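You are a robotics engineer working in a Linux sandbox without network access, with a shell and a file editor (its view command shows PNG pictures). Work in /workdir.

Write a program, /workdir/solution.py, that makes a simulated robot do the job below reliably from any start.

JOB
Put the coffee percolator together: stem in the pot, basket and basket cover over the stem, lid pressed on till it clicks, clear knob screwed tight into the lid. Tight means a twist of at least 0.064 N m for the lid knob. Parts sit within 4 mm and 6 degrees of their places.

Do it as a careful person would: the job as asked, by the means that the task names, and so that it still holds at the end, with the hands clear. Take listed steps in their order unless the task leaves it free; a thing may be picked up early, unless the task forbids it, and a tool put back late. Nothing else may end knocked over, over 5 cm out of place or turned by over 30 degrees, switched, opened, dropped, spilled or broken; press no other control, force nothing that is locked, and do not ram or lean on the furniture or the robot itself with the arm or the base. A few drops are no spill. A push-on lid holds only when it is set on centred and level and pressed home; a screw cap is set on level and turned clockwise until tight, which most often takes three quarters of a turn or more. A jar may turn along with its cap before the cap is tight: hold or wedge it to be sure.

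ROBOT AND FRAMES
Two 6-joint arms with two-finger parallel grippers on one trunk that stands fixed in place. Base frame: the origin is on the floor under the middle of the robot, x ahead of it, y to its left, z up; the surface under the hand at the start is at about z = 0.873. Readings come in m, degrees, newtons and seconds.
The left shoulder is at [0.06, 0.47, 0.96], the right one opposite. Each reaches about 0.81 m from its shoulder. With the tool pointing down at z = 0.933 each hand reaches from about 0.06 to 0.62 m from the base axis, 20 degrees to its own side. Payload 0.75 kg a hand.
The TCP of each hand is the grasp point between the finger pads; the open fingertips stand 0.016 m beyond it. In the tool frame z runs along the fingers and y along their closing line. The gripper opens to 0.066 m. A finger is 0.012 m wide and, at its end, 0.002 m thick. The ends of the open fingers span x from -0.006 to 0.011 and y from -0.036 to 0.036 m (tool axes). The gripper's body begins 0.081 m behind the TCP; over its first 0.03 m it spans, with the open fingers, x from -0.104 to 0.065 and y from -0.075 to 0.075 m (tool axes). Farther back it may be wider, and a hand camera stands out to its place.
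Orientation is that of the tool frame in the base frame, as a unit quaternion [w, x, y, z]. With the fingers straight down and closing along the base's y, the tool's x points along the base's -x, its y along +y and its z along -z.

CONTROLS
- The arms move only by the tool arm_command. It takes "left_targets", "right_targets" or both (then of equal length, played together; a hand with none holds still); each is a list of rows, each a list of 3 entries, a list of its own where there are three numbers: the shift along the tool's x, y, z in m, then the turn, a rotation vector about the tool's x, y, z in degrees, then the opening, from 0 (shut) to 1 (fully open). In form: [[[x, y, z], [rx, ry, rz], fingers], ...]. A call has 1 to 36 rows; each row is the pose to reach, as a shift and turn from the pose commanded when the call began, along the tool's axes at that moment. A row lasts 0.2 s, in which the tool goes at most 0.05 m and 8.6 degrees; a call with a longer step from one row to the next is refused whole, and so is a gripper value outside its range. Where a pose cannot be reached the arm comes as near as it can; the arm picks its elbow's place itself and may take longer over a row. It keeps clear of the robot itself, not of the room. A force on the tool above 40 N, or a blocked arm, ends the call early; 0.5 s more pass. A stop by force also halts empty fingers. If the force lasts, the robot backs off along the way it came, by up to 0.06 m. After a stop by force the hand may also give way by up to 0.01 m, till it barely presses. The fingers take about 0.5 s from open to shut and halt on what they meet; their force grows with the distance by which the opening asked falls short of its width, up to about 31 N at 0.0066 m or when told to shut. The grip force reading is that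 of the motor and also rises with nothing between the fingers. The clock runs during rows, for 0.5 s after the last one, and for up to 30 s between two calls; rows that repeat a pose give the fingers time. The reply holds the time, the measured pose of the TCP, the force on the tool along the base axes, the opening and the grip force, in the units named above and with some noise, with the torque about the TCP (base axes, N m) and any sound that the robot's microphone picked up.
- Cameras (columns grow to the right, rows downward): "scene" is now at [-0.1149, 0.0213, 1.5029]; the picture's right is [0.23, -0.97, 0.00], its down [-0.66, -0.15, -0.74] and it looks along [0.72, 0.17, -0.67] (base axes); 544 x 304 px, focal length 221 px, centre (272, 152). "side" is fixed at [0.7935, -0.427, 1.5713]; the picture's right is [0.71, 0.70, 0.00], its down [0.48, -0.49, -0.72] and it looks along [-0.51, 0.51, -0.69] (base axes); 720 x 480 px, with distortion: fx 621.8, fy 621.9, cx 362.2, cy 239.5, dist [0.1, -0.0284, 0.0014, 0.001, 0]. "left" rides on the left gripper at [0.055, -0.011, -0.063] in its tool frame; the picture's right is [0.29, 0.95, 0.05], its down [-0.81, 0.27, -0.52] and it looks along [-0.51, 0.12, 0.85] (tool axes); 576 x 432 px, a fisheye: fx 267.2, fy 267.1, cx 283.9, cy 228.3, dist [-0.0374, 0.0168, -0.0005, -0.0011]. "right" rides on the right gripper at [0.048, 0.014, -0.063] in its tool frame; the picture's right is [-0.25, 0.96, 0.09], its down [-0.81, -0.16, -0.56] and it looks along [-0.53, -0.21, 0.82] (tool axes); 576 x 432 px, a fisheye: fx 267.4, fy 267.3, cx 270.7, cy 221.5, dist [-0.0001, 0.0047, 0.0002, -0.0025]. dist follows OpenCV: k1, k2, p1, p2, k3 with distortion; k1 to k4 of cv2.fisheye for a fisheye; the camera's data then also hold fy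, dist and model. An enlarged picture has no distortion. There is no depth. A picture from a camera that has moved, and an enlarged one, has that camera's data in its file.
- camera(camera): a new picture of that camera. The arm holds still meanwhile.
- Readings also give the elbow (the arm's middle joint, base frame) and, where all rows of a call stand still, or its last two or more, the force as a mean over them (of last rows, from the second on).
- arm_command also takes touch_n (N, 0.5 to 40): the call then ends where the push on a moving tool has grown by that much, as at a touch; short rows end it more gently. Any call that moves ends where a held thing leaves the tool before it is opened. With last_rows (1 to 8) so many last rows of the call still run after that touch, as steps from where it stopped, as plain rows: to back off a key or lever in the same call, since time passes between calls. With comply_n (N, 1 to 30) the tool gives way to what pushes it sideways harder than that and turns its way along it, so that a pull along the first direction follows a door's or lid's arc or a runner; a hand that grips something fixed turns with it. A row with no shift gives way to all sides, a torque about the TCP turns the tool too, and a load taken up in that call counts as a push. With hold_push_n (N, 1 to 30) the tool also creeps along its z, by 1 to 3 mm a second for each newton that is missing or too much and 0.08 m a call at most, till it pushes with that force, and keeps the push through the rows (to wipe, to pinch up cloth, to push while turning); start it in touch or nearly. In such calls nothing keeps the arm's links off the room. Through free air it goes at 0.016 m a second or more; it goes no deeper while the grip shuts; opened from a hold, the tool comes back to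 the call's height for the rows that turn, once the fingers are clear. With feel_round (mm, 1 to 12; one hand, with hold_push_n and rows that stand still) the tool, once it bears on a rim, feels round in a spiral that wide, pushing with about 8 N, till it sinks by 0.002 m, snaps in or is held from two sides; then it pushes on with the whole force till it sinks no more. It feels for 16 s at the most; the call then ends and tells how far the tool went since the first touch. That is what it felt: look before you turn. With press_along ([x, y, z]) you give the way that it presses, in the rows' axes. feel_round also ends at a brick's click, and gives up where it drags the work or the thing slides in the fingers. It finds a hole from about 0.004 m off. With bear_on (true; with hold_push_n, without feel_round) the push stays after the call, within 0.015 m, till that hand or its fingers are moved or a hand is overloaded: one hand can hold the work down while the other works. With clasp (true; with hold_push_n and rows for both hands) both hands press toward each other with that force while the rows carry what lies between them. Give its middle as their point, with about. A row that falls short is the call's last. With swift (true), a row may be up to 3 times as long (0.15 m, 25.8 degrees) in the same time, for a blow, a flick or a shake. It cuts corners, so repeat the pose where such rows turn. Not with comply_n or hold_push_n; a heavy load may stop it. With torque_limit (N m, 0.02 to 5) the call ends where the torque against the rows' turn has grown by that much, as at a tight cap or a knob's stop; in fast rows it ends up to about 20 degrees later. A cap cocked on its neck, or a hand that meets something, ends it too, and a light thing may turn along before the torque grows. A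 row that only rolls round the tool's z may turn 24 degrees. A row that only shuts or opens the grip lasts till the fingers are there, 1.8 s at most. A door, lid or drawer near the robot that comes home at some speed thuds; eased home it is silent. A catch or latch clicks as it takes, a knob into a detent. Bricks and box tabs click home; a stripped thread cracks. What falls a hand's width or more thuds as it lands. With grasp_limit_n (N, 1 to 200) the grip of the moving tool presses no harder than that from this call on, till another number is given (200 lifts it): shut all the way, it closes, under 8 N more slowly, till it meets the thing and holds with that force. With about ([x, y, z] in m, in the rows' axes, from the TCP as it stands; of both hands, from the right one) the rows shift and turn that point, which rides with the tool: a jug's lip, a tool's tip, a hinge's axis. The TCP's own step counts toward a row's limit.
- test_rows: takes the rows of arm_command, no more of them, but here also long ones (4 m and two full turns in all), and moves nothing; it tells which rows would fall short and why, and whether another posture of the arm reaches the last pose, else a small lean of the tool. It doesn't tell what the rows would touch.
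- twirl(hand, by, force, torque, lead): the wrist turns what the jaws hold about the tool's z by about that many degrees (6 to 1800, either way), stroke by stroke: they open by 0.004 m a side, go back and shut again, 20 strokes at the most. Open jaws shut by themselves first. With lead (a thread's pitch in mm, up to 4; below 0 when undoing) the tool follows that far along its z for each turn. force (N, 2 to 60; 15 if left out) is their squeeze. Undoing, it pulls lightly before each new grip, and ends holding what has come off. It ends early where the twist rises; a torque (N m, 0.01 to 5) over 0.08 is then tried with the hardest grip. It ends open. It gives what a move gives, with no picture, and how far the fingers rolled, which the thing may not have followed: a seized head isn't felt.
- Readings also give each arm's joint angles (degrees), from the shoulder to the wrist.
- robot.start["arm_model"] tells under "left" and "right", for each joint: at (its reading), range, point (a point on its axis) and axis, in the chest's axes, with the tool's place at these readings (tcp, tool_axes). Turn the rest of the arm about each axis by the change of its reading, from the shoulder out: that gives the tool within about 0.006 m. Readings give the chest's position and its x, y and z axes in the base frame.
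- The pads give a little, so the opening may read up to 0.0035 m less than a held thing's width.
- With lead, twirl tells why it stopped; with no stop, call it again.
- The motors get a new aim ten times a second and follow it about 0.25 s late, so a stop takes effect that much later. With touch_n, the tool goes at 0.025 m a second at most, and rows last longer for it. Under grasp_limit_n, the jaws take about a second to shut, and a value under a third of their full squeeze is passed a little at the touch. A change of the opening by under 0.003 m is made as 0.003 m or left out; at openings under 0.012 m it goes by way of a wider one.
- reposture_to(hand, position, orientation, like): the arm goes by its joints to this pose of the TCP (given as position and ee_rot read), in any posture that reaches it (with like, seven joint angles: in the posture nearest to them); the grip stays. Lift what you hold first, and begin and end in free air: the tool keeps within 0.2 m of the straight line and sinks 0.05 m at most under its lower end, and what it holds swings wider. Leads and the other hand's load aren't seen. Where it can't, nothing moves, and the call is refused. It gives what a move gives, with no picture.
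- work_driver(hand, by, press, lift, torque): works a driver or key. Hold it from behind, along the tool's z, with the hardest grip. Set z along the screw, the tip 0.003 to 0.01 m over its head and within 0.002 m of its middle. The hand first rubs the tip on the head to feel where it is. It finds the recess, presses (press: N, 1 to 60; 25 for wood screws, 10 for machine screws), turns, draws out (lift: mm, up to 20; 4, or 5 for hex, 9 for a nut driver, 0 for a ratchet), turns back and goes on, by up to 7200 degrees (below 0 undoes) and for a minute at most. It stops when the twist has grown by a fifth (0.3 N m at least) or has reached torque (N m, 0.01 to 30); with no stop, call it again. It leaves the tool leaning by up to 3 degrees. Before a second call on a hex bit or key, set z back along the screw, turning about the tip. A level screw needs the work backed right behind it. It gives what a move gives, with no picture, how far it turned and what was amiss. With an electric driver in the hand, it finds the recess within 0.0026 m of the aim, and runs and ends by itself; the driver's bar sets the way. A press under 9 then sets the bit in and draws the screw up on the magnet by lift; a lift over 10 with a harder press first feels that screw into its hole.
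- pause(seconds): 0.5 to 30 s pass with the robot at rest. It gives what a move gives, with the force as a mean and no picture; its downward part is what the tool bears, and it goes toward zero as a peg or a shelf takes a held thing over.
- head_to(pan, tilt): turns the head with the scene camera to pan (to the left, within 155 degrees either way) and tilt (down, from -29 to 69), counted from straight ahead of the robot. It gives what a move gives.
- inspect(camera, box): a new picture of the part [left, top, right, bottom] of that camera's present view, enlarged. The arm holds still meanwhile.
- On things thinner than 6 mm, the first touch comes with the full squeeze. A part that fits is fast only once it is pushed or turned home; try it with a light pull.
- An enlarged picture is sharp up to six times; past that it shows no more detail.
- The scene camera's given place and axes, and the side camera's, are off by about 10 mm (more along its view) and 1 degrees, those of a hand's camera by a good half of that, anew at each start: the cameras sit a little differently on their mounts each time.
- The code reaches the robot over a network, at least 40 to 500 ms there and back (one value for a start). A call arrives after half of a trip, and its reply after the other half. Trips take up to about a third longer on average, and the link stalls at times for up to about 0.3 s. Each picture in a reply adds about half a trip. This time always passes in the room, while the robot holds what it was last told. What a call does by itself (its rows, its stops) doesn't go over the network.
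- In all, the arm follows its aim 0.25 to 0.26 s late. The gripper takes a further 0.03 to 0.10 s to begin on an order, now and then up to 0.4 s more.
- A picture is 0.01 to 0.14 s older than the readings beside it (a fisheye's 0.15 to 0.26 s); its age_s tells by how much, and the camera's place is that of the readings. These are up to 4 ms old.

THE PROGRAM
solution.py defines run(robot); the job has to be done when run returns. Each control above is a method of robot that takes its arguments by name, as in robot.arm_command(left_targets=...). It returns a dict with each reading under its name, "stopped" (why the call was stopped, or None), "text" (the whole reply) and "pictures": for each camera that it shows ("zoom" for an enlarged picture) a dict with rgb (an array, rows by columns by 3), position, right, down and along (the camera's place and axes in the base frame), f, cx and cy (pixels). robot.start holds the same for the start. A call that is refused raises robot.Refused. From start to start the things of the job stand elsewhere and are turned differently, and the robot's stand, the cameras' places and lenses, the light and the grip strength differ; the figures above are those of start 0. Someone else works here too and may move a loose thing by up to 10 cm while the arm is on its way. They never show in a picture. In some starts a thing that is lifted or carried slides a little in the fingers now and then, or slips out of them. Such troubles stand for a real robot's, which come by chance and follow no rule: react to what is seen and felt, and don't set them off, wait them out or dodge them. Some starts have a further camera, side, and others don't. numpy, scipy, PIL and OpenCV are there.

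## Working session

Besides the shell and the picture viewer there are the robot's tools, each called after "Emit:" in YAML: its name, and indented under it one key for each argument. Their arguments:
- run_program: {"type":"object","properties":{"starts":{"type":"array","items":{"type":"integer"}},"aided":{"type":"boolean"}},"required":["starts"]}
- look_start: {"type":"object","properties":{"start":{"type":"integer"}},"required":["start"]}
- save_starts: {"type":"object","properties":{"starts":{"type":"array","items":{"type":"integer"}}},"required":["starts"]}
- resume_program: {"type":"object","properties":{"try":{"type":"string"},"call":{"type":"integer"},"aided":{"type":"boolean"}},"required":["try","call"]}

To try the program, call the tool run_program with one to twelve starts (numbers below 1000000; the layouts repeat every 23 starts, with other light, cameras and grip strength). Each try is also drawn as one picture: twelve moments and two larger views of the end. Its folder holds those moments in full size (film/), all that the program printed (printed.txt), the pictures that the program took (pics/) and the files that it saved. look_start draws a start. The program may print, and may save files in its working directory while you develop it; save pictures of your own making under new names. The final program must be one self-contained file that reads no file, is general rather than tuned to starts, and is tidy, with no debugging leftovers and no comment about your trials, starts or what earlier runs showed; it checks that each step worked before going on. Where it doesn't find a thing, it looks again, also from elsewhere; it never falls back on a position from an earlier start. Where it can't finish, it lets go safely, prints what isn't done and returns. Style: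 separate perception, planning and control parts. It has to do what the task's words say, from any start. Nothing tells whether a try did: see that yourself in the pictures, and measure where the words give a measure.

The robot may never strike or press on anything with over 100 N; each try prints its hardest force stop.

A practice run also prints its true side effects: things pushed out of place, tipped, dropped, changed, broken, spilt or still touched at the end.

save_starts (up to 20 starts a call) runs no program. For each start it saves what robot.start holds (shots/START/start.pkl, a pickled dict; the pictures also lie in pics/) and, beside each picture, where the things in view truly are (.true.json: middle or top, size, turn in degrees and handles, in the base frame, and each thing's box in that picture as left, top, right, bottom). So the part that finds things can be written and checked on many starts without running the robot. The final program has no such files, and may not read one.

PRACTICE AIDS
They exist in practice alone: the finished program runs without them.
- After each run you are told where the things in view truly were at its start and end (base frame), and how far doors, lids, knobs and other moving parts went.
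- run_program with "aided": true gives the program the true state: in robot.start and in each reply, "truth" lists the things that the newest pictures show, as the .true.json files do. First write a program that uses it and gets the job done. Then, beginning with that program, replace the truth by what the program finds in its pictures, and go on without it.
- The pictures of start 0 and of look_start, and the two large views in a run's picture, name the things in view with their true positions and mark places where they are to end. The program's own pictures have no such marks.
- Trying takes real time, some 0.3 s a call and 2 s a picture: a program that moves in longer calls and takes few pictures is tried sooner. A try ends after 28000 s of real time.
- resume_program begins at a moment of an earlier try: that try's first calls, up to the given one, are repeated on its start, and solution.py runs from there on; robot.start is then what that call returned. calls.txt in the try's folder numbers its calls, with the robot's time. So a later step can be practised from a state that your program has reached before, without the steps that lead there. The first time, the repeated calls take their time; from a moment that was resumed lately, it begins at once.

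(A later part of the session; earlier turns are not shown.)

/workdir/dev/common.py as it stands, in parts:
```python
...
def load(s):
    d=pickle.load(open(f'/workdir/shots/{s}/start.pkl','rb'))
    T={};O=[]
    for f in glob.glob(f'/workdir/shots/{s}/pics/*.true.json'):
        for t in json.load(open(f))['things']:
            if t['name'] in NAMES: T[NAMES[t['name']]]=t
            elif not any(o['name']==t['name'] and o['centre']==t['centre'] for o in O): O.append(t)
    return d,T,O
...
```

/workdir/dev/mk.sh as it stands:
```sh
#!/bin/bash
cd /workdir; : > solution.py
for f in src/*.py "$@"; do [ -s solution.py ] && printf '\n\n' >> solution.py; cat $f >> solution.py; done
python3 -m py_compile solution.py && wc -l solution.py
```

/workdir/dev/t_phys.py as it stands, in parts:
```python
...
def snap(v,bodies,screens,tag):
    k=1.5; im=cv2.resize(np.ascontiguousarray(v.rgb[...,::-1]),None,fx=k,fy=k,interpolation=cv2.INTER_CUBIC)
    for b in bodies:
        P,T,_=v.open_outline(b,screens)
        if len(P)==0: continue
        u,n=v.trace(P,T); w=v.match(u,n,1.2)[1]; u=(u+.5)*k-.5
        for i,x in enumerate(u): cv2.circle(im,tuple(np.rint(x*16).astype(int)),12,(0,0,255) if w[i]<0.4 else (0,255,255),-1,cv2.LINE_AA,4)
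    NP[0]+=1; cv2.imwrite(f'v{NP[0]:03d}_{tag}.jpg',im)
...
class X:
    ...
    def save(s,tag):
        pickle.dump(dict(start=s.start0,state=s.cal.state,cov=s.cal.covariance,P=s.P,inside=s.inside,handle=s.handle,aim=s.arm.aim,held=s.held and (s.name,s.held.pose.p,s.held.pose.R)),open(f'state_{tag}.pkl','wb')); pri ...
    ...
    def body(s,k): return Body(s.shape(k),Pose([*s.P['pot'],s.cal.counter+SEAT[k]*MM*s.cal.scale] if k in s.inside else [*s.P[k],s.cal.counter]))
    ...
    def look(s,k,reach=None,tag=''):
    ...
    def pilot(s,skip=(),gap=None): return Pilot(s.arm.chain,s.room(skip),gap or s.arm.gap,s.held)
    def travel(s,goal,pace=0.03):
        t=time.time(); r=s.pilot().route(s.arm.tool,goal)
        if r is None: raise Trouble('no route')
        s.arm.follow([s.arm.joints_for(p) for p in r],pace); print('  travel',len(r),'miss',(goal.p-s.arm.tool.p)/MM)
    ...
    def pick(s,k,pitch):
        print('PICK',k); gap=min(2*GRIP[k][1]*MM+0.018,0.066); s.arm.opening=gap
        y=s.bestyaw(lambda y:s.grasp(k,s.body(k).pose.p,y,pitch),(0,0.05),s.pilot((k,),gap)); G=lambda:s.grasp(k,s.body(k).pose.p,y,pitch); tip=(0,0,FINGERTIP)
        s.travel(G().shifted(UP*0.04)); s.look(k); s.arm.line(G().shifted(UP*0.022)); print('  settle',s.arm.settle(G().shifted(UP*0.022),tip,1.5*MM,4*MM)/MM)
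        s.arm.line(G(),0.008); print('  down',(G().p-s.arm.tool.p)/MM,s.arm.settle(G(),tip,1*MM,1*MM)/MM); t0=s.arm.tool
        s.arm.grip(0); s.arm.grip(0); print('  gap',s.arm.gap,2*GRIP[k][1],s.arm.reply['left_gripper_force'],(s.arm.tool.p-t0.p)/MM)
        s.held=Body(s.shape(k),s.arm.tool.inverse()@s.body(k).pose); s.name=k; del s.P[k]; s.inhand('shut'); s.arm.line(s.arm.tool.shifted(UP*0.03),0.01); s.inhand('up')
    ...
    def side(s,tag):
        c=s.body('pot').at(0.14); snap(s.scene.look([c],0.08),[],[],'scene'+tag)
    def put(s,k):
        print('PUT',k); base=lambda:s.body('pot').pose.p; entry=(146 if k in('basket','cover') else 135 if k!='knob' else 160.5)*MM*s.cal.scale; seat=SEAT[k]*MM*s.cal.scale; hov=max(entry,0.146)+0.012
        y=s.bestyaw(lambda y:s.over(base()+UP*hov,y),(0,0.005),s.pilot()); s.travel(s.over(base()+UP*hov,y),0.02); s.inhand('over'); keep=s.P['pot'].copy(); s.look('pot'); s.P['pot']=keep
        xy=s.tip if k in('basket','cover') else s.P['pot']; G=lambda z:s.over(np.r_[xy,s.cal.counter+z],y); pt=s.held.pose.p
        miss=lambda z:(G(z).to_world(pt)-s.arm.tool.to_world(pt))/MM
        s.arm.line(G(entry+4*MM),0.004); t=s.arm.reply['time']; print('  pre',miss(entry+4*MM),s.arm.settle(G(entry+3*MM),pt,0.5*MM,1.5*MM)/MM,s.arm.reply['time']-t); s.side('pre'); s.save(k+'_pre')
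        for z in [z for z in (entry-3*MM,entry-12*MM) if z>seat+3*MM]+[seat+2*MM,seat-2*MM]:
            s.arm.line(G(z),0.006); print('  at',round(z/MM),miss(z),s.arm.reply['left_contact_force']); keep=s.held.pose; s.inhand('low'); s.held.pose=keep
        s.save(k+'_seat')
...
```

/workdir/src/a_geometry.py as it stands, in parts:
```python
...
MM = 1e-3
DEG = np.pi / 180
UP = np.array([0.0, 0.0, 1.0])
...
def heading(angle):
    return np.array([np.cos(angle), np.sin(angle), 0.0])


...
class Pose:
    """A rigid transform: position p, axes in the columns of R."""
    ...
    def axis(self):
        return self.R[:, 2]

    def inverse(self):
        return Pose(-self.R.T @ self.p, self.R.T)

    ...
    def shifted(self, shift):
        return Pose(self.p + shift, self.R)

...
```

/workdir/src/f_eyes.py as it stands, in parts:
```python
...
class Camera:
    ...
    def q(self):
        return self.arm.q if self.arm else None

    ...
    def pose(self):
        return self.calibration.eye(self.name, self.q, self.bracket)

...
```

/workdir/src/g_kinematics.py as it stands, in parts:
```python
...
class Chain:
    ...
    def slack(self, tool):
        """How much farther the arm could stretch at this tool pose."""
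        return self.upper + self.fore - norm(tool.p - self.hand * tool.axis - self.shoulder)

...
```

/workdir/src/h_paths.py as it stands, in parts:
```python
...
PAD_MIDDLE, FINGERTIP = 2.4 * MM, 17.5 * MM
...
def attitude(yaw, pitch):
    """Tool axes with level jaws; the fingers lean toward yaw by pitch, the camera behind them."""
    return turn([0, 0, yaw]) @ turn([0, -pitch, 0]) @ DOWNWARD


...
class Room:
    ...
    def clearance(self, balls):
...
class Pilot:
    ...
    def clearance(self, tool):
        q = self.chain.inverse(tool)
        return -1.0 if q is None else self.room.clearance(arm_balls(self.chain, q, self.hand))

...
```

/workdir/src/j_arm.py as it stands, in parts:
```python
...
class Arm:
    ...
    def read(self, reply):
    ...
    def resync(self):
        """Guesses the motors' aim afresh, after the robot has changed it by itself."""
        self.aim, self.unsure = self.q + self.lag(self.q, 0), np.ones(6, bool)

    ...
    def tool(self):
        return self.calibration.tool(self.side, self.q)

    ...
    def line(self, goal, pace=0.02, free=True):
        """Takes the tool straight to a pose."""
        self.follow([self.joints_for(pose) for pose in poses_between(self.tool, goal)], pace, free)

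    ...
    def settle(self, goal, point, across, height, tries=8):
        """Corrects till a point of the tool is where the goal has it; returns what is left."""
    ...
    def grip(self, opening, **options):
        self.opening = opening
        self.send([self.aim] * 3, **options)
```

```bash
cd /workdir && ls runs/012_start4 && tail -30 runs/012_start4/printed.txt && tail -5 runs/012_start4/calls.txt && cat dev/lib.py dev/common.py dev/lay.py dev/mont.py
```

```text
calls.txt
film
film.png
pics
printed.txt
solution.py
state_basket_done.pkl
state_basket_pre.pkl
state_basket_seat.pkl
state_cal.pkl
state_cover_done.pkl
state_cover_pre.pkl
state_cover_seat.pkl
state_stem_done.pkl
state_stem_pre.pkl
state_stem_seat.pkl
v001_cover.jpg
v002_lid.jpg
v003_basket.jpg
v004_cover.jpg
v005_pot.jpg
v006_cover.jpg
v007_pot.jpg
v008_lid.jpg
v009_basket.jpg
v010_stem.jpg
v011_pot.jpg
v012_basket.jpg
v013_stem.jpg
v014_heldshut.jpg
v015_heldup.jpg
v016_heldover.jpg
v017_pot.jpg
v018_scenepre.jpg
v019_heldlow.jpg
v020_heldlow.jpg
v021_heldlow.jpg
v022_heldlow.jpg
v023_pot.jpg
v024_stem.jpg
v025_scenedone.jpg
v026_basket.jpg
v027_heldshut.jpg
v028_heldup.jpg
v029_heldover.jpg
v030_pot.jpg
v031_scenepre.jpg
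v032_heldlow.jpg
v033_heldlow.jpg
v034_heldlow.jpg
v035_heldlow.jpg
v036_pot.jpg
v037_basket.jpg
v038_scenedone.jpg
v039_cover.jpg
v040_heldshut.jpg
v041_heldup.jpg
v042_heldover.jpg
v043_pot.jpg
v044_scenepre.jpg
v045_heldlow.jpg
v046_heldlow.jpg
v047_heldlow.jpg
v048_heldlow.jpg
v049_pot.jpg
v050_cover.jpg
v051_scenedone.jpg
  v37 look basket 0.91 0.62 d [0.06 0.66 0.98] top [0.07 0.71 0.98] [0.02 0.07]
SAVED basket_done time 166.9
PICK cover
  yaw 127.5 0.06989254828598233 [ 41.12   5.33 119.12   9.23  31.31 161.76]
  travel 19 miss [ 1.66  0.23 -0.04]
  v39 look cover 0.95 0.83 d [ 0.68 -0.47 -0.59] top [ 0.69 -0.42 -0.59] [0.01 0.15]
  settle [ 0.93 -0.21  0.73]
  down [1.11 0.59 0.96] [ 0.48 -0.37  0.3 ]
  gap 0.0135 15.42 29.0 [ 0.27 -0.53  0.11]
  v40 held 0.87 0.67 d [0.21 0.23 0.22] [-0.11 -0.19 -0.05] tilt [0.08 0.21] foot [-142.81   94.52   -0.11] gap 0.0135
  v41 held 0.84 0.68 d [-0.48 -0.12 -0.08] [0.08 0.01 0.04] tilt [-0.05  0.21] foot [-142.49   94.47   30.32] gap 0.0135
PUT cover
  yaw 119.99999999999999 0.037215188404587825 [ 37.27  33.87  43.63   9.65  79.28 157.42]
  travel 21 miss [ 0.38 -0.46  0.3 ]
  v42 held 0.88 0.67 d [ 0.47  0.17 -0.49] [-0.08  0.17 -0.04] tilt [ 0.12 -0.08] foot [ -0.56   0.22 158.31] gap 0.0135
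  v43 look pot 0.0 0.0 d [0. 0. 0.] top [0. 0. 0.] [0. 0.]
  pre [-0.72 -0.44 -0.2 ] [-0.68  1.62 -6.06] 18.600000000000023
SAVED cover_pre time 209.8
  at 142 [ 0.65 -0.27  1.54] [10.4, -7.0, 3.1]
  v45 held 0.9 0.68 d [-0.23 -0.2   0.54] [0.04 0.02 0.02] tilt [ 0.09 -0.12] foot [ -0.39   1.11 140.33] gap 0.0135
  at 133 [ 0.17 -0.45 -0.6 ] [8.6, -7.4, 2.7]
  v46 held 0.93 0.67 d [-0.12  0.04  0.53] [0.01 0.12 0.  ] tilt [-0.19 -0.1 ] foot [ -0.06   1.09 133.53] gap 0.0135
  at 108 [ 0.6  -0.3  -0.21] [9.4, -7.0, 2.7]
  v47 held 0.85 0.67 d [-0.2  -0.4   0.63] [0.07 0.01 0.03] tilt [-0.2  -0.05] foot [ -0.13   1.17 107.16] gap 0.0135
  at 104 [-0.41  1.02 -3.7 ] [-6.1, 5.9, 5.3]
  v48 held 0.86 0.67 d [-0.4  -0.24  0.25] [1.11 0.22 0.53] tilt [ 0.24 -0.69] foot [  0.58   0.07 106.91] gap 0.0133
SAVED cover_seat time 217.3
  v49 look pot 0.9 0.4 d [-0.9   0.63  0.29] top [ 0.53 -0.31  0.28] [ 0.61 -0.4 ]
  v50 look cover 0.96 0.7 d [-0.49  0.37  1.62] top [-0.44  0.39  1.62] [0.13 0.05]
SAVED cover_done time 222.3
132 219.7 s arm_command
133 222.3 s arm_command
134 222.3 s inspect
135 222.9 s inspect
136 223.3 s inspect
import sys,glob,time,pickle; sys.path.insert(0,'/workdir/dev')
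for _f in sorted(glob.glob('/workdir/src/*.py')): exec(compile(open(_f).read(),_f,'exec'))
from common import load,starts,logpics,NAMES
from mont import mont
np.set_printoptions(precision=3,suppress=True,linewidth=200)
def draw(v,bodies,screens=(),k=1.5,crop=True):
    im=cv2.resize(np.ascontiguousarray(v.rgb[...,::-1]),None,fx=k,fy=k,interpolation=cv2.INTER_CUBIC); U=[]
    for b in bodies if isinstance(bodies,list) else [bodies]:
        P,T,_=v.open_outline(b,screens)
        if len(P)==0: continue
        u,n=v.trace(P,T); w=v.match(u,n,1.2)[1]; u=(u+.5)*k-.5; U.append(u)
        for i,x in enumerate(u): cv2.circle(im,tuple(np.rint(x*16).astype(int)),12,(0,0,255) if w[i]<0.4 else (0,255,255),-1,cv2.LINE_AA,4)
    if crop and U:
        u=np.vstack(U); a=np.maximum(u.min(0)-30,0).astype(int); b=np.maximum(u.max(0)+30,a+10).astype(int); im=im[a[1]:b[1],a[0]:b[0]]
    return im
def truebody(t,name,scale=1): return Body(SHAPES[name].scaled(scale),Pose(t['centre'][:2]+[(t['foot_top_z'][0]+t['foot_top_z'][1]+t['centre'][2])/3-SHAPES[name].height*scale/2]))
def truescale(T): return np.sum([T[k]['size'][2]+(T[k]['size'][1]+T[k]['size'][0] if k!='pot' else 0) for k in T])/np.sum([SHAPES[k].height+(4*SHAPES[k].radius if k!='pot' else 0) for k in T])
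import pickle, json, glob, os, numpy as np, cv2
NAMES={'percolator pot':'pot','percolator stem':'stem','percolator basket':'basket','basket cover':'cover','percolator lid':'lid','lid knob':'knob'}
def load(s):
    d=pickle.load(open(f'/workdir/shots/{s}/start.pkl','rb'))
    T={};O=[]
    for f in glob.glob(f'/workdir/shots/{s}/pics/*.true.json'):
        for t in json.load(open(f))['things']:
            if t['name'] in NAMES: T[NAMES[t['name']]]=t
            elif not any(o['name']==t['name'] and o['centre']==t['centre'] for o in O): O.append(t)
    return d,T,O
def starts(): return sorted(int(x) for x in os.listdir('/workdir/shots'))
def logpics(run):
    L=pickle.load(open(glob.glob(f'/workdir/runs/{run}*/log.pkl')[0],'rb')); out=[]; last=None
    for tag,r in L:
        if 'left_position' in r: last=r
        if tag!='start':
            for c,p in r['pictures'].items(): out.append((tag,c,p,last))
    return out
import sys; sys.path.insert(0,'/workdir/dev')
from common import *
for s in range(23):
    d,T,O=load(s)
    o=f'{s:2d} '
    for k in ('pot','stem','basket','cover','lid','knob'):
        if k in T:
            c=T[k]['centre']; o+=f"{k[:3]}({c[0]:.2f},{c[1]:+.2f}|{np.hypot(c[0]-.06,c[1]-.47):.2f},{np.hypot(c[0]-.06,c[1]+.47):.2f}) "
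        else: o+=k+' none '
    h=T['pot'].get('handles'); 
    try:
        hp=np.array(h[0] if not isinstance(h[0],dict) else list(h[0].values())[-1]); o+=f" h{np.degrees(np.arctan2(hp[1]-T['pot']['centre'][1],hp[0]-T['pot']['centre'][0])):.0f}"
    except Exception as e: o+=str(h)
    print(o, 'side' in d['pictures'])
d,T,O=load(0); print(T['pot']); print(d['arm_model']['left']['range'])
import sys,cv2,numpy as np
def mont(ims,cols,w,out,labels=None,h=None):
    ims=[cv2.imread(i) if isinstance(i,str) else i for i in ims]
    h=h or max(int(round(i.shape[0]*w/i.shape[1])) for i in ims); T=[]
    for k,i in enumerate(ims):
        if i.ndim==2: i=cv2.cvtColor(i,cv2.COLOR_GRAY2BGR)
        s=min(w/i.shape[1],h/i.shape[0]); j=cv2.resize(i,None,fx=s,fy=s,interpolation=cv2.INTER_AREA if s<1 else cv2.INTER_CUBIC)[:h,:w]
        t=np.zeros((h,w,3),np.uint8); t[:j.shape[0],:j.shape[1]]=j
        if labels: cv2.putText(t,str(labels[k]),(3,14),0,0.45,(0,0,0),3); cv2.putText(t,str(labels[k]),(3,14),0,0.45,(0,255,255),1)
        T.append(t)
    while len(T)%cols: T.append(np.zeros_like(T[0]))
    cv2.imwrite(out,np.vstack([np.hstack(T[r:r+cols]) for r in range(0,len(T),cols)]))
if __name__=='__main__':
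    mont(sys.argv[3:],int(sys.argv[1]),int(sys.argv[2]),'/workdir/view/m.png',[a.split('/')[-1] for a in sys.argv[3:]])
```

View /workdir/runs/012_start4/film.png

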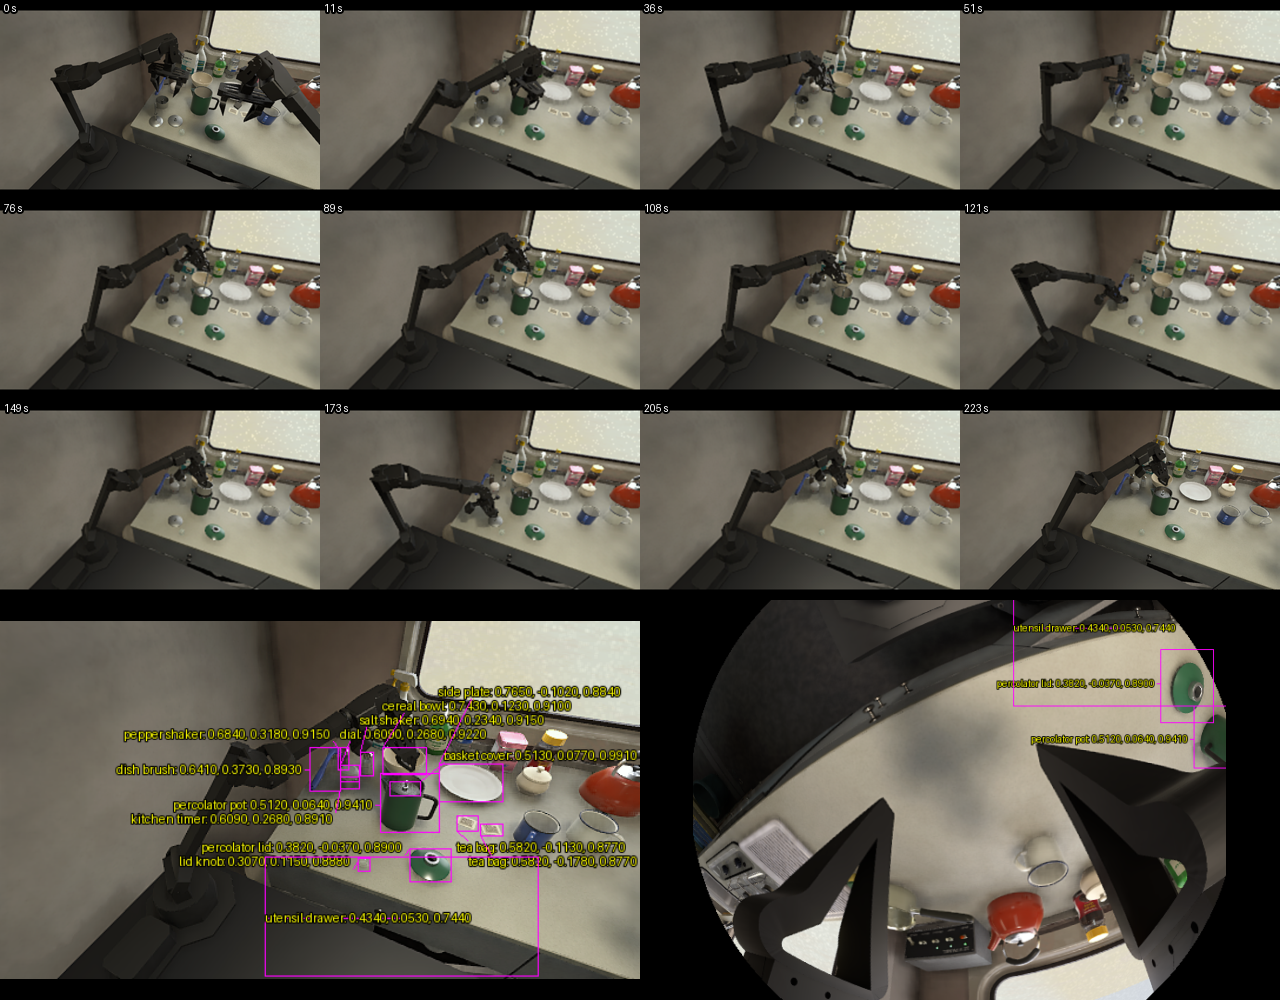

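```bash
cd /workdir && python3 dev/lay.py
```

```text
 0 pot(0.54,+0.07|0.63,0.72) ste(0.36,+0.28|0.36,0.80) bas(0.45,-0.14|0.72,0.51) cov(0.40,+0.15|0.46,0.70) lid(0.49,+0.29|0.47,0.87) kno(0.34,+0.01|0.54,0.55)  h-44 True
 1 pot(0.50,+0.04|0.61,0.67) ste(0.37,+0.24|0.38,0.78) bas(0.50,+0.21|0.51,0.81) cov(0.38,+0.11|0.49,0.66) lid(0.47,-0.18|0.77,0.50) kno(0.34,-0.02|0.57,0.53)  h-79 True
 2 pot(0.55,+0.04|0.65,0.71) ste(0.41,-0.04|0.61,0.56) bas(0.45,-0.17|0.75,0.49) cov(0.54,+0.17|0.57,0.80) lid(0.39,+0.17|0.45,0.72) kno(0.43,+0.05|0.56,0.64)  h-3 True
 3 pot(0.58,-0.03|0.72,0.68) ste(0.40,+0.20|0.43,0.75) bas(0.43,-0.22|0.78,0.45) cov(0.42,+0.07|0.54,0.65) lid(0.52,+0.13|0.57,0.76) kno(0.41,-0.03|0.61,0.56)  h-55 True
 4 pot(0.51,+0.06|0.61,0.70) ste(0.32,+0.27|0.33,0.78) bas(0.46,+0.29|0.43,0.86) cov(0.37,+0.17|0.43,0.71) lid(0.38,-0.04|0.60,0.54) kno(0.31,+0.12|0.43,0.64)  h-95 True
 5 pot(0.53,+0.04|0.64,0.69) ste(0.44,+0.29|0.42,0.85) bas(0.52,+0.21|0.53,0.82) cov(0.41,+0.19|0.45,0.75) lid(0.46,-0.13|0.72,0.53) kno(0.69,+0.12|0.72,0.87)  h-105 True
 6 pot(0.50,+0.13|0.56,0.74) ste(0.34,+0.29|0.33,0.80) bas(0.38,-0.11|0.66,0.48) cov(0.34,+0.11|0.46,0.65) lid(0.45,+0.29|0.43,0.85) kno(0.42,+0.02|0.58,0.60)  h-147 True
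 7 pot(0.59,+0.05|0.68,0.75) ste(0.38,+0.28|0.37,0.82) bas(0.52,+0.29|0.49,0.88) cov(0.41,+0.02|0.57,0.61) lid(0.43,-0.19|0.76,0.47) kno(0.46,+0.20|0.48,0.79)  h95 True
 8 pot(0.51,+0.01|0.64,0.66) ste(0.35,+0.23|0.38,0.76) bas(0.35,-0.06|0.61,0.50) cov(0.36,+0.10|0.48,0.64) lid(0.45,+0.19|0.48,0.77) kno(0.38,-0.17|0.72,0.44)  h-56 True
 9 pot(0.52,+0.01|0.65,0.66) ste(0.41,+0.26|0.41,0.81) bas(0.37,-0.10|0.65,0.49) cov(0.35,+0.09|0.48,0.63) lid(0.48,+0.17|0.52,0.76) kno(0.37,-0.01|0.57,0.56)  h13 True
10 pot(0.52,+0.05|0.62,0.70) ste(0.33,+0.28|0.33,0.79) bas(0.44,+0.27|0.43,0.83) cov(0.37,+0.01|0.56,0.57) lid(0.47,-0.18|0.77,0.50) kno(0.40,+0.35|0.36,0.89)  h-31 True
11 pot(0.49,+0.11|0.56,0.72) ste(0.34,+0.25|0.36,0.78) bas(0.46,+0.27|0.45,0.84) cov(0.32,+0.07|0.47,0.60) lid(0.41,-0.07|0.64,0.53) kno(0.40,+0.20|0.43,0.76)  h25 True
12 pot(0.51,+0.03|0.63,0.67) ste(0.31,+0.25|0.34,0.76) bas(0.38,-0.20|0.74,0.41) cov(0.33,+0.03|0.51,0.57) lid(0.43,+0.23|0.44,0.80) kno(0.52,-0.09|0.72,0.60)  h138 True
13 pot(0.50,-0.05|0.68,0.61) ste(0.36,+0.24|0.38,0.77) bas(0.33,-0.11|0.64,0.45) cov(0.36,+0.08|0.49,0.63) lid(0.47,+0.28|0.45,0.86) kno(0.45,+0.18|0.49,0.75)  h-75 True
14 pot(0.54,+0.06|0.63,0.71) ste(0.29,+0.31|0.28,0.81) bas(0.41,+0.31|0.38,0.86) cov(0.31,+0.18|0.39,0.69) lid(0.40,-0.03|0.60,0.56) kno(0.40,+0.23|0.42,0.78)  h-81 True
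15 pot(0.59,+0.02|0.70,0.72) ste(0.38,+0.16|0.45,0.71) bas(0.48,+0.26|0.47,0.85) cov(0.40,+0.06|0.53,0.63) lid(0.45,-0.24|0.81,0.45) kno(0.38,-0.04|0.60,0.54)  h-24 True
16 pot(0.54,+0.20|0.55,0.82) ste(0.36,+0.33|0.33,0.85) bas(0.46,+0.06|0.57,0.66) cov(0.36,+0.19|0.41,0.73) lid(0.49,+0.32|0.46,0.90) kno(0.58,+0.03|0.69,0.72)  h-9 True
17 pot(0.47,+0.14|0.52,0.73) ste(0.27,+0.36|0.24,0.85) bas(0.47,+0.38|0.42,0.94) cov(0.33,+0.14|0.43,0.67) lid(0.45,-0.10|0.69,0.54) kno(0.36,+0.03|0.53,0.59)  h-56 True
18 pot(0.50,+0.08|0.59,0.70) ste(0.34,+0.26|0.35,0.78) bas(0.44,+0.28|0.43,0.84) cov(0.37,+0.15|0.45,0.70) lid(0.46,-0.08|0.68,0.56) kno(0.34,+0.04|0.52,0.58)  h-75 True
19 pot(0.57,+0.07|0.65,0.74) ste(0.40,+0.25|0.41,0.80) bas(0.53,+0.21|0.54,0.83) cov(0.39,+0.12|0.48,0.67) lid(0.51,-0.18|0.79,0.53) kno(0.40,+0.02|0.57,0.59)  h-166 True
20 pot(0.56,-0.00|0.68,0.68) ste(0.44,+0.13|0.51,0.71) bas(0.54,+0.20|0.55,0.83) cov(0.41,+0.03|0.56,0.61) lid(0.44,-0.22|0.79,0.45) kno(0.47,-0.13|0.73,0.53)  h-83 True
21 pot(0.42,+0.04|0.56,0.63) ste(0.31,+0.02|0.52,0.55) bas(0.36,-0.14|0.68,0.45) cov(0.33,+0.19|0.39,0.71) lid(0.46,+0.20|0.48,0.78) kno(0.54,-0.01|0.68,0.66)  h99 True
22 pot(0.53,-0.01|0.67,0.66) ste(0.43,+0.22|0.45,0.78) bas(0.56,+0.22|0.56,0.85) cov(0.41,+0.11|0.50,0.68) lid(0.44,-0.18|0.75,0.48) kno(0.34,-0.10|0.63,0.46)  h30 True
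{'name': 'percolator pot', 'centre': [0.541, 0.065, 0.941], 'size': [0.165, 0.104, 0.135], 'yaw': -45.0, 'tilt': 0, 'foot_top_z': [0.873, 1.009], 'handles': [[0.594, 0.013, 0.955]], 'box': [142, 243, 215, 350]}
[[-175.0, 175.0], [-104.0, 70.0], [0.0, 0.0], [2.0, 178.0], [-175.0, 175.0], [-105.0, 126.0], [-175.0, 175.0]]
```

```bash
cd /workdir && python3 dev/mont.py 4 400 runs/012_start4/v0{16,18,24,29,31,37,42,44,45,49,50,51}*.jpg
```

```text
(no output)
```

View /workdir/view/m.png

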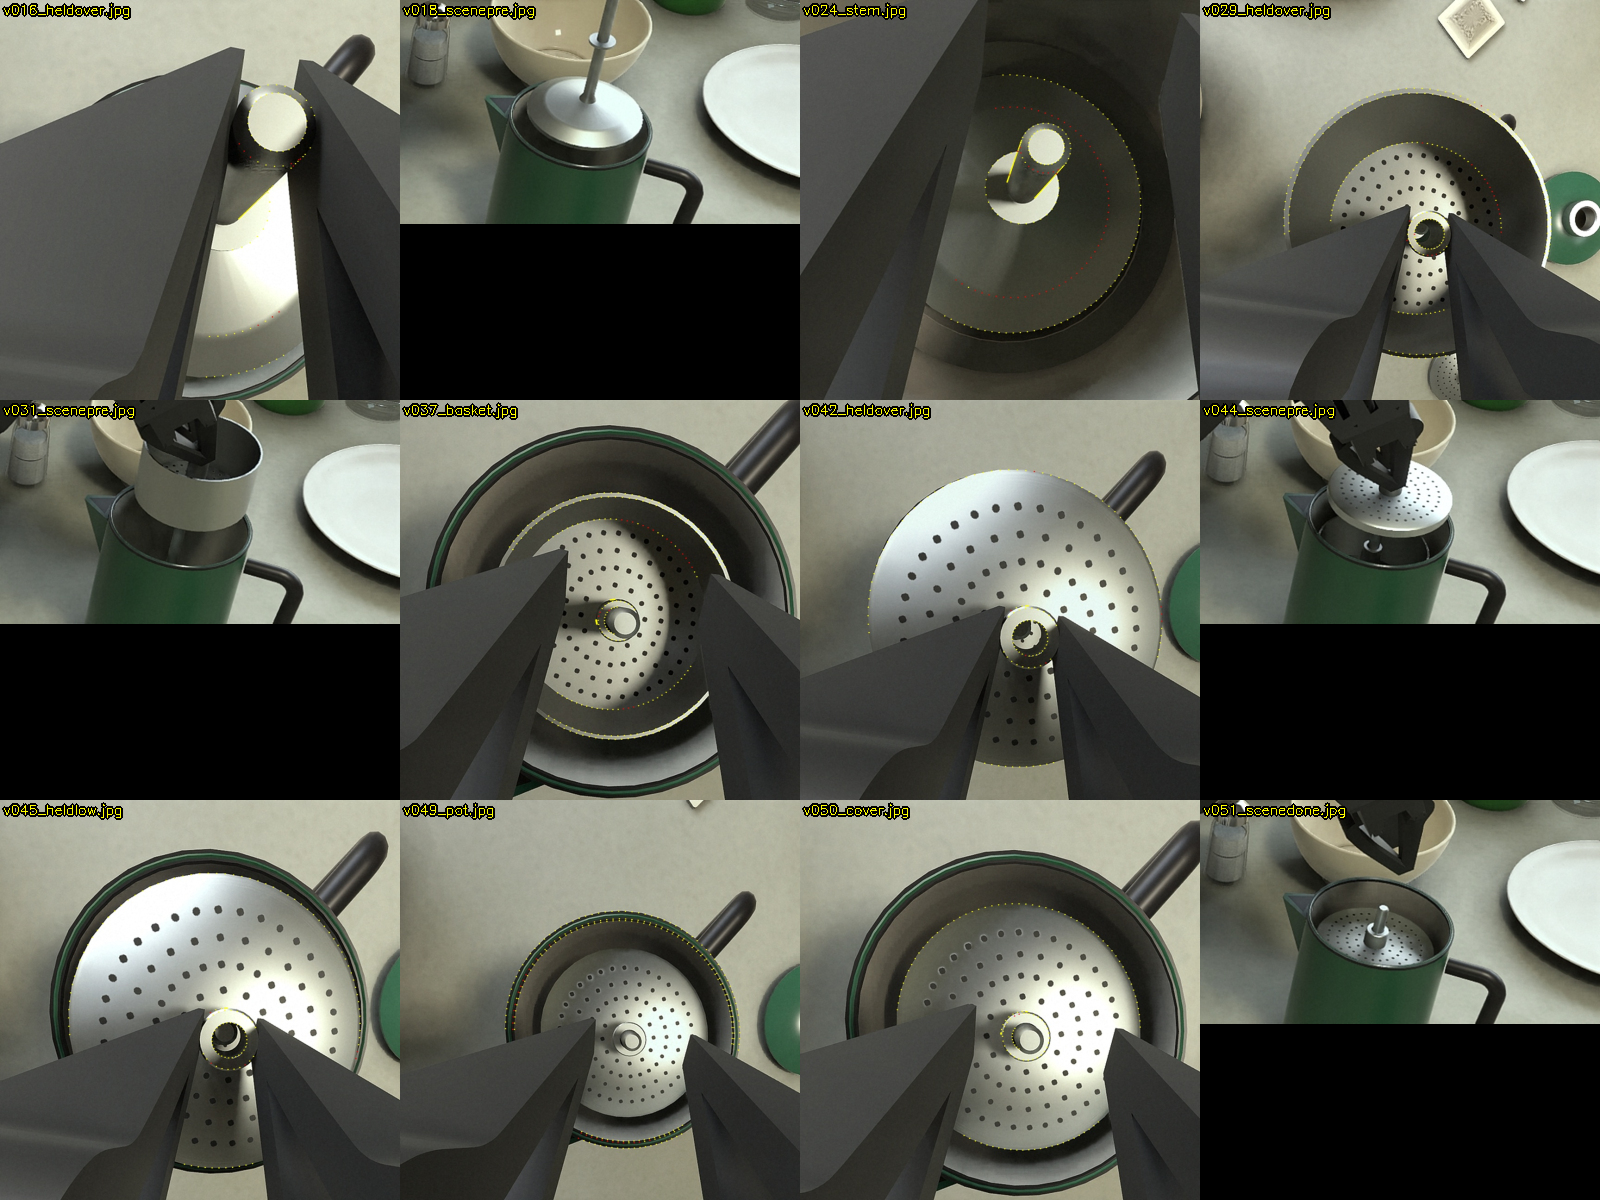

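```bash
cd /workdir && cat > dev/t_p2.py <<'EOF'
def movepot(x,to):
    s=x; base=s.body('pot').pose.p; sc=s.cal.scale; pl=s.pilot(('pot',),0.018); best=None
    def G(foot,a,side,pitch):
        R=attitude(a+side*np.pi/2,pitch); return Pose(foot+heading(a)*48.5*MM*sc+UP*(135*MM*sc-8*MM)-R@[PAD_MIDDLE,0,FINGERTIP-7*MM],R)
    dest=np.r_[to,s.cal.counter]
    for a in np.arange(0,360,10)*DEG:
        if abs(np.sin(a-s.handle))<0.5: continue
        for side in(-1,1):
            for pitch in np.arange(-45,46,7.5)*DEG:
                ps=[G(f,a,side,pitch).shifted(UP*h) for f in(base,dest) for h in(0,0.04)]
                if min(pl.clearance(p) for p in ps)<0.01 or min(s.arm.chain.slack(p) for p in ps)<0.02: continue
                if abs(s.arm.chain.inverse(ps[0])[5]-s.arm.chain.inverse(ps[2])[5])>2: continue
                c=abs(pitch)+0.1*abs(s.arm.chain.inverse(ps[0])[5]-s.arm.q[5])
                if best is None or c<best[0]: best=(c,a,side,pitch)
    print('pinch',np.array(best)/DEG,s.handle/DEG); g=lambda f:G(f,*best[1:]); tip=(0,0,FINGERTIP)
    s.arm.opening=0.018; s.travel(g(base).shifted(UP*0.04)); s.look('pot'); base=s.body('pot').pose.p
    s.arm.line(g(base).shifted(UP*0.022),0.008); s.arm.line(g(base),0.008); print('down',(g(base).p-s.arm.tool.p)/MM,s.arm.settle(g(base),tip,1*MM,2*MM)/MM)
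    s.arm.grip(0); s.arm.grip(0); print(s.arm.reply['text']); s.side('pinch'); t0=s.arm.tool; rel=t0.inverse()@s.body('pot').pose
    def rep(tag):
        c=(s.arm.tool@rel); s.P['pot']=c.p[:2]; r=s.robot.camera(camera='scene'); print(tag,'pred',c.p-[0,0,s.cal.counter],c.axis[:2]/DEG,s.arm.reply['left_contact_force'],s.arm.gap,[(t['centre'],t['tilt'],t['yaw'],t['foot_top_z']) for t in r['truth'] if t['name']=='percolator pot']); snap(s.scene.look([c.p+UP*0.08],0.1),[],[],'scene'+tag)
    rep('shut')
    for h in(0.006,0.012,0.018):
        s.arm.line(t0.shifted(UP*h),0.004,False); rep('up')
    s.arm.line(t0.shifted(UP*0.018+dest-base),0.012,False); rep('moved')
    s.arm.line(t0.shifted(UP*0.002+dest-base),0.004,False); rep('down')
    s.arm.grip(0.018); rep('open'); s.arm.line(s.arm.tool.shifted(UP*0.05),0.01); s.look('pot',0.015); s.look('cover'); s.save('moved')
def run(robot):
    x=X(robot,pickle.load(open('/workdir/runs/012_start4/state_cover_done.pkl','rb')))
    movepot(x,[0.40,0.22])
    x.pick('lid',-20*DEG); x.put('lid')
    a=x.arm
    for f in(8,16,24,30):
        r=robot.arm_command(left_targets=[[[0,0,0],[0,0,0],0]]*8,hold_push_n=f,press_along=(a.tool.R.T@-UP).tolist()); a.read(r); a.resync(); print(f,(a.tool@x.held.pose).p-x.body('pot').pose.p,r['text'].split('left_position')[0],r['left_contact_force'],[k for k in r if 'left' not in k and 'right' not in k],r.get('sound'))
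    x.side('pressed'); x.save('pressed')
EOF
dev/mk.sh dev/t_phys.py dev/t_p2.py
```

```text
1126 solution.py
```

Emit:
resume_program:
  try: "012_start4"
  call: 136
  aided: true

```text
start 4: the program crashed; ended at 224 s after 3 calls; force stops 0; side effects: none; picture: runs/014_start4/film.png
truly, at the start (base frame, m): percolator pot middle [0.513, 0.063, 0.941], turned -94.0 degrees; percolator stem middle [0.324, 0.269, 0.945], turned 164.0 degrees; percolator basket middle [0.456, 0.29, 0.896], turned -93.0 degrees; basket cover middle [0.37, 0.173, 0.884], turned -68.0 degrees; percolator lid middle [0.382, -0.037, 0.89], turned 97.0 degrees; lid knob middle [0.307, 0.115, 0.888], turned -174.0 degrees; dial middle [0.609, 0.268, 0.922], turned to 0.0 degrees (shut 0.0, open 355.0); tea bag middle [0.582, -0.113, 0.877]; kitchen timer middle [0.609, 0.268, 0.891], turned -82.0 degrees; tea bag middle [0.582, -0.178, 0.877]; utensil drawer middle [0.434, 0.053, 0.744], slid to 0.0 (shut 0.0, open 0.36); enamel mug middle [0.571, -0.268, 0.912], turned 158.0 degrees
truly, at the end (base frame, m): percolator pot middle [0.512, 0.064, 0.941], turned -95.0 degrees; percolator stem middle [0.513, 0.077, 0.949], turned -82.0 degrees; percolator basket middle [0.513, 0.077, 0.963], turned -118.0 degrees; basket cover middle [0.513, 0.077, 0.991], turned -81.0 degrees; percolator lid middle [0.382, -0.037, 0.89], turned 97.0 degrees; lid knob middle [0.307, 0.115, 0.888], turned -174.0 degrees; dial middle [0.609, 0.268, 0.922], turned to 0.0 degrees (shut 0.0, open 355.0); kitchen timer middle [0.609, 0.268, 0.891], turned -82.0 degrees; tea bag middle [0.582, -0.113, 0.877]; salt shaker middle [0.694, 0.234, 0.915], turned -35.0 degrees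; cereal bowl middle [0.743, 0.123, 0.91], turned -119.0 degrees; tea bag middle [0.582, -0.178, 0.877]; pepper shaker middle [0.684, 0.318, 0.915], turned -87.0 degrees; utensil drawer middle [0.434, 0.053, 0.744], slid to 0.0 (shut 0.0, open 0.36); side plate middle [0.765, -0.102, 0.884], turned -140.0 degrees; dish brush middle [0.641, 0.373, 0.893], turned 3.0 degrees
truly, parts that move: dial turns from 0 (shut) to 355 (open) degrees: 0 at the start, 0 to 0 on the way, 0 at the end; utensil drawer slides from 0 (shut) to 360 (open) mm: 0 at the start, 0 to 0 on the way, 0 at the end
Traceback (most recent call last):
  File "solution.py", line 1120, in run
    x=X(robot,pickle.load(open('/workdir/runs/012_start4/state_cover_done.pkl','rb')))
  File "solution.py", line 1019, in __init__
    s.arm.aim=saved['aim']; s.arm.unsure*=0
                            ^^^^^^^^^^^^^^^
numpy._core._exceptions._UFuncOutputCastingError: Cannot cast ufunc 'multiply' output from dtype('int64') to dtype('bool') with casting rule 'same_kind'
```

```bash
cd /workdir && sed -i 's/s.arm.unsure\*=0/s.arm.unsure[:]=False/' dev/t_phys.py && dev/mk.sh dev/t_phys.py dev/t_p2.py
```

```text
1126 solution.py
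```

Emit:
resume_program:
  try: "012_start4"
  call: 136
  aided: true

```text
start 4: the program crashed; ended at 242 s after 24 calls; force stops 0; side effects: the hand isn't clear of perc pot; picture: runs/015_start4/film.png
truly, at the start (base frame, m): percolator pot middle [0.513, 0.063, 0.941], turned -94.0 degrees; percolator stem middle [0.324, 0.269, 0.945], turned 164.0 degrees; percolator basket middle [0.456, 0.29, 0.896], turned -93.0 degrees; basket cover middle [0.37, 0.173, 0.884], turned -68.0 degrees; percolator lid middle [0.382, -0.037, 0.89], turned 97.0 degrees; lid knob middle [0.307, 0.115, 0.888], turned -174.0 degrees; dial middle [0.609, 0.268, 0.922], turned to 0.0 degrees (shut 0.0, open 355.0); tea bag middle [0.582, -0.113, 0.877]; kitchen timer middle [0.609, 0.268, 0.891], turned -82.0 degrees; tea bag middle [0.582, -0.178, 0.877]; utensil drawer middle [0.434, 0.053, 0.744], slid to 0.0 (shut 0.0, open 0.36); enamel mug middle [0.571, -0.268, 0.912], turned 158.0 degrees
truly, at the end (base frame, m): percolator pot middle [0.498, 0.078, 0.941], turned -96.0 degrees; percolator stem middle [0.499, 0.092, 0.949], turned -82.0 degrees; basket cover middle [0.498, 0.092, 0.991], turned -81.0 degrees; percolator lid middle [0.382, -0.037, 0.89], turned 97.0 degrees; lid knob middle [0.307, 0.115, 0.888], turned -174.0 degrees; dial middle [0.609, 0.268, 0.922], turned to 0.0 degrees (shut 0.0, open 355.0); kitchen timer middle [0.609, 0.268, 0.891], turned -82.0 degrees; utensil drawer middle [0.434, 0.053, 0.744], slid to 0.0 (shut 0.0, open 0.36); tea bag middle [0.582, -0.113, 0.877]; salt shaker middle [0.694, 0.234, 0.915], turned -35.0 degrees; cereal bowl middle [0.743, 0.123, 0.91], turned -119.0 degrees; tea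 bag middle [0.582, -0.178, 0.877]; pepper shaker middle [0.684, 0.318, 0.915], turned -87.0 degrees; dish brush middle [0.641, 0.373, 0.893], turned 3.0 degrees; side plate middle [0.765, -0.102, 0.884], turned -140.0 degrees; enamel mug middle [0.571, -0.268, 0.912], turned 158.0 degrees
truly, parts that move: dial turns from 0 (shut) to 355 (open) degrees: 0 at the start, 0 to 0 on the way, 0 at the end; utensil drawer slides from 0 (shut) to 360 (open) mm: 0 at the start, 0 to 0 on the way, 0 at the end
-1.18]
time: 234.1
left_position: [0.4681, 0.0567, 1.0135]
left_ee_rot: [0.112, 0.845, -0.49, 0.185]
left_contact_force: [8.9, -7.7, 0.9]
left_mean force: [7.97, -7.93, 1.62]
left_wrist_torque: [0.05, 0.18, 0.04]
left_finger_gap: 0.0036
left_gripper_force: 28.7
left_joint angles: [42.7, 29.6, 0.0, 59.8, 8.4, 66.9, 160.8]
left_elbow: [0.2069, 0.3339, 1.1913]
right_position: [0.28, -0.4502, 1.1488]
right_ee_rot: [-0.001, 0.001, 1.0, -0.003]
right_contact_force: [2.4, 1.9, 2.6]
right_mean force: [3.16, 1.48, 2.68]
right_wrist_torque: [0.0, 0.01, -0.05]
right_finger_gap: 0.0661
right_gripper_force: 0.1
right_joint angles: [5.4, -23.5, 0.0, 96.1, -0.3, 107.5, 5.3]
right_elbow: [-0.0049, -0.4761, 1.259]
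left joints allow a turn about the tool's z of: [330.0, -10.0]
chest position: [0.0001, 0.0, 0.9601]
chest axes: [[1.0, 0.0, 0.0], [0.0, 1.0, 0.0], [0.0, 0.0, 1.0]]
head pan, tilt: [25.6, 43.1]
shut pred [0.51 0.08 0.  ] [-0.  0.] [8.9, -7.7, 0.9] 0.0036 [([0.512, 0.063, 0.941], 0, -97.0, [0.874, 1.009])]
up pred [0.51 0.08 0.01] [ 0.42 -0.38] [-4.8, 4.9, -7.1] 0.0036 [([0.51, 0.065, 0.946], 0, -97.0, [0.878, 1.015])]
up pred [0.51 0.08 0.  ] [ 1.06 -0.87] [-9.6, 6.1, -7.3] 0.0036 [([0.51, 0.065, 0.945], 1, -97.0, [0.875, 1.014])]
up pred [0.51 0.08 0.01] [ 0.6  -0.83] [2.8, -3.6, -4.1] 0.0036 [([0.511, 0.065, 0.955], 1, -97.0, [0.886, 1.023])]
Traceback (most recent call last):
  File "solution.py", line 1121, in run
    movepot(x,[0.40,0.22])
    ~~~~~~~^^^^^^^^^^^^^^^
  File "solution.py", line 1116, in movepot
    s.arm.line(t0.shifted(UP*0.018+dest-base),0.012,False); rep('moved')
    ~~~~~~~~~~^^^^^^^^^^^^^^^^^^^^^^^^^^^^^^^^^^^^^^^^^^^^
  File "solution.py", line 960, in line
    self.follow([self.joints_for(pose) for pose in poses_between(self.tool, goal)], pace, free)
    ~~~~~~~~~~~^^^^^^^^^^^^^^^^^^^^^^^^^^^^^^^^^^^^^^^^^^^^^^^^^^^^^^^^^^^^^^^^^^^^^^^^^^^^^^^^
  File "solution.py", line 945, in follow
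    self.send(aims[first:first + 36])
    ~~~~~~~~~^^^^^^^^^^^^^^^^^^^^^^^^
  File "solution.py", line 924, in send
    raise Trouble(f"the {self.side} arm was stopped: {self.reply['stopped']}")
<run_path>.Trouble: the left arm was stopped: stopped in row 7 (left hand): the held thing left the tool; the commanded pose is now the measured one
```

```bash
cd /workdir && head -12 runs/015_start4/printed.txt; cat runs/015_start4/calls.txt | tail -24 | tr '\n' ';'; python3 dev/mont.py 3 530 runs/015_start4/v0*.jpg
```

```text
pinch [ 22.9 210.  -57.3 -22.5] -94.0
  travel 6 miss [-0.04  1.77  0.77]
  v1 look pot 0.87 0.48 d [-0.14  0.6  -0.02] top [-0.36  0.5  -0.02] [-0.09 -0.04]
down [ 1.42 -0.75 -0.26] [-0.69  0.61 -1.18]
time: 234.1
left_position: [0.4681, 0.0567, 1.0135]
left_ee_rot: [0.112, 0.845, -0.49, 0.185]
left_contact_force: [8.9, -7.7, 0.9]
left_mean force: [7.97, -7.93, 1.62]
left_wrist_torque: [0.05, 0.18, 0.04]
left_finger_gap: 0.0036
left_gripper_force: 28.7
137 223.4 s camera;138 223.5 s camera;139 223.6 s camera;140 226.1 s arm_command;141 226.2 s inspect;142 228.2 s arm_command;143 229.6 s arm_command;144 230.6 s arm_command;145 231.6 s arm_command;146 232.9 s arm_command;147 234.1 s arm_command;148 234.2 s inspect;149 234.3 s camera;150 234.4 s inspect;151 235.8 s arm_command;152 235.9 s camera;153 236.0 s inspect;154 237.4 s arm_command;155 237.5 s camera;156 237.6 s inspect;157 239.8 s arm_command;158 239.9 s camera;159 240.0 s inspect;160 242.3 s arm_command;
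```

View /workdir/view/m.png

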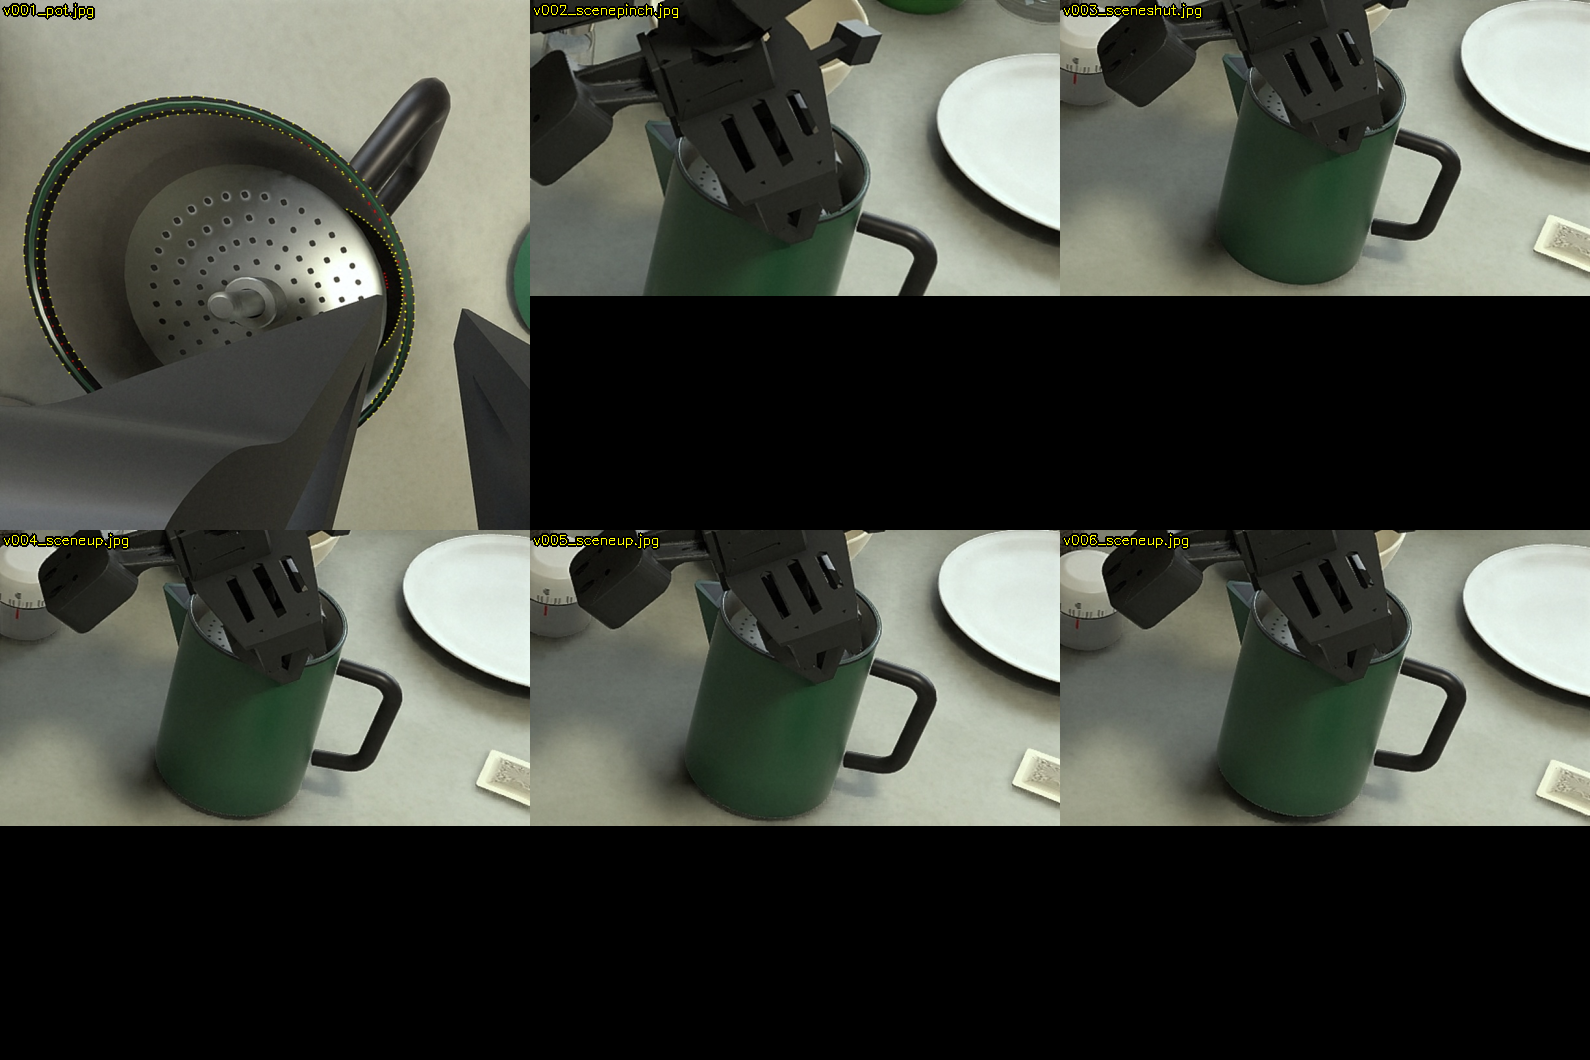

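```bash
cd /workdir && python3 - <<'EOF'
import re
s=open('dev/t_p2.py').read()
s=s.replace("    movepot(x,[0.40,0.22])\n","""    for i in range(4):
        try: movepot(x,[0.40,0.22]); break
        except Trouble as e:
            r=x.arm.reply; print('TROUBLE',r['text'].split('right_position')[0],list(r)); x.side('slip'); p=x.arm.tool@x.rel; x.P['pot']=p.p[:2]
            r=robot.pause(seconds=1); print(r['text'].split('right_position')[0])
            x.arm.grip(0.018); x.arm.line(x.arm.tool.shifted(UP*0.04),0.01); x.look('pot',0.02)
""").replace("rel=t0.inverse()@s.body('pot').pose","s.rel=rel=t0.inverse()@s.body('pot').pose").replace("print(s.arm.reply['text']); s.side('pinch'); ","").replace("for h in(0.006,0.012,0.018)","for h in(0.018,)")
open('dev/t_p2.py','w').write(s)
EOF
dev/mk.sh dev/t_phys.py dev/t_p2.py
```

```text
1131 solution.py
```

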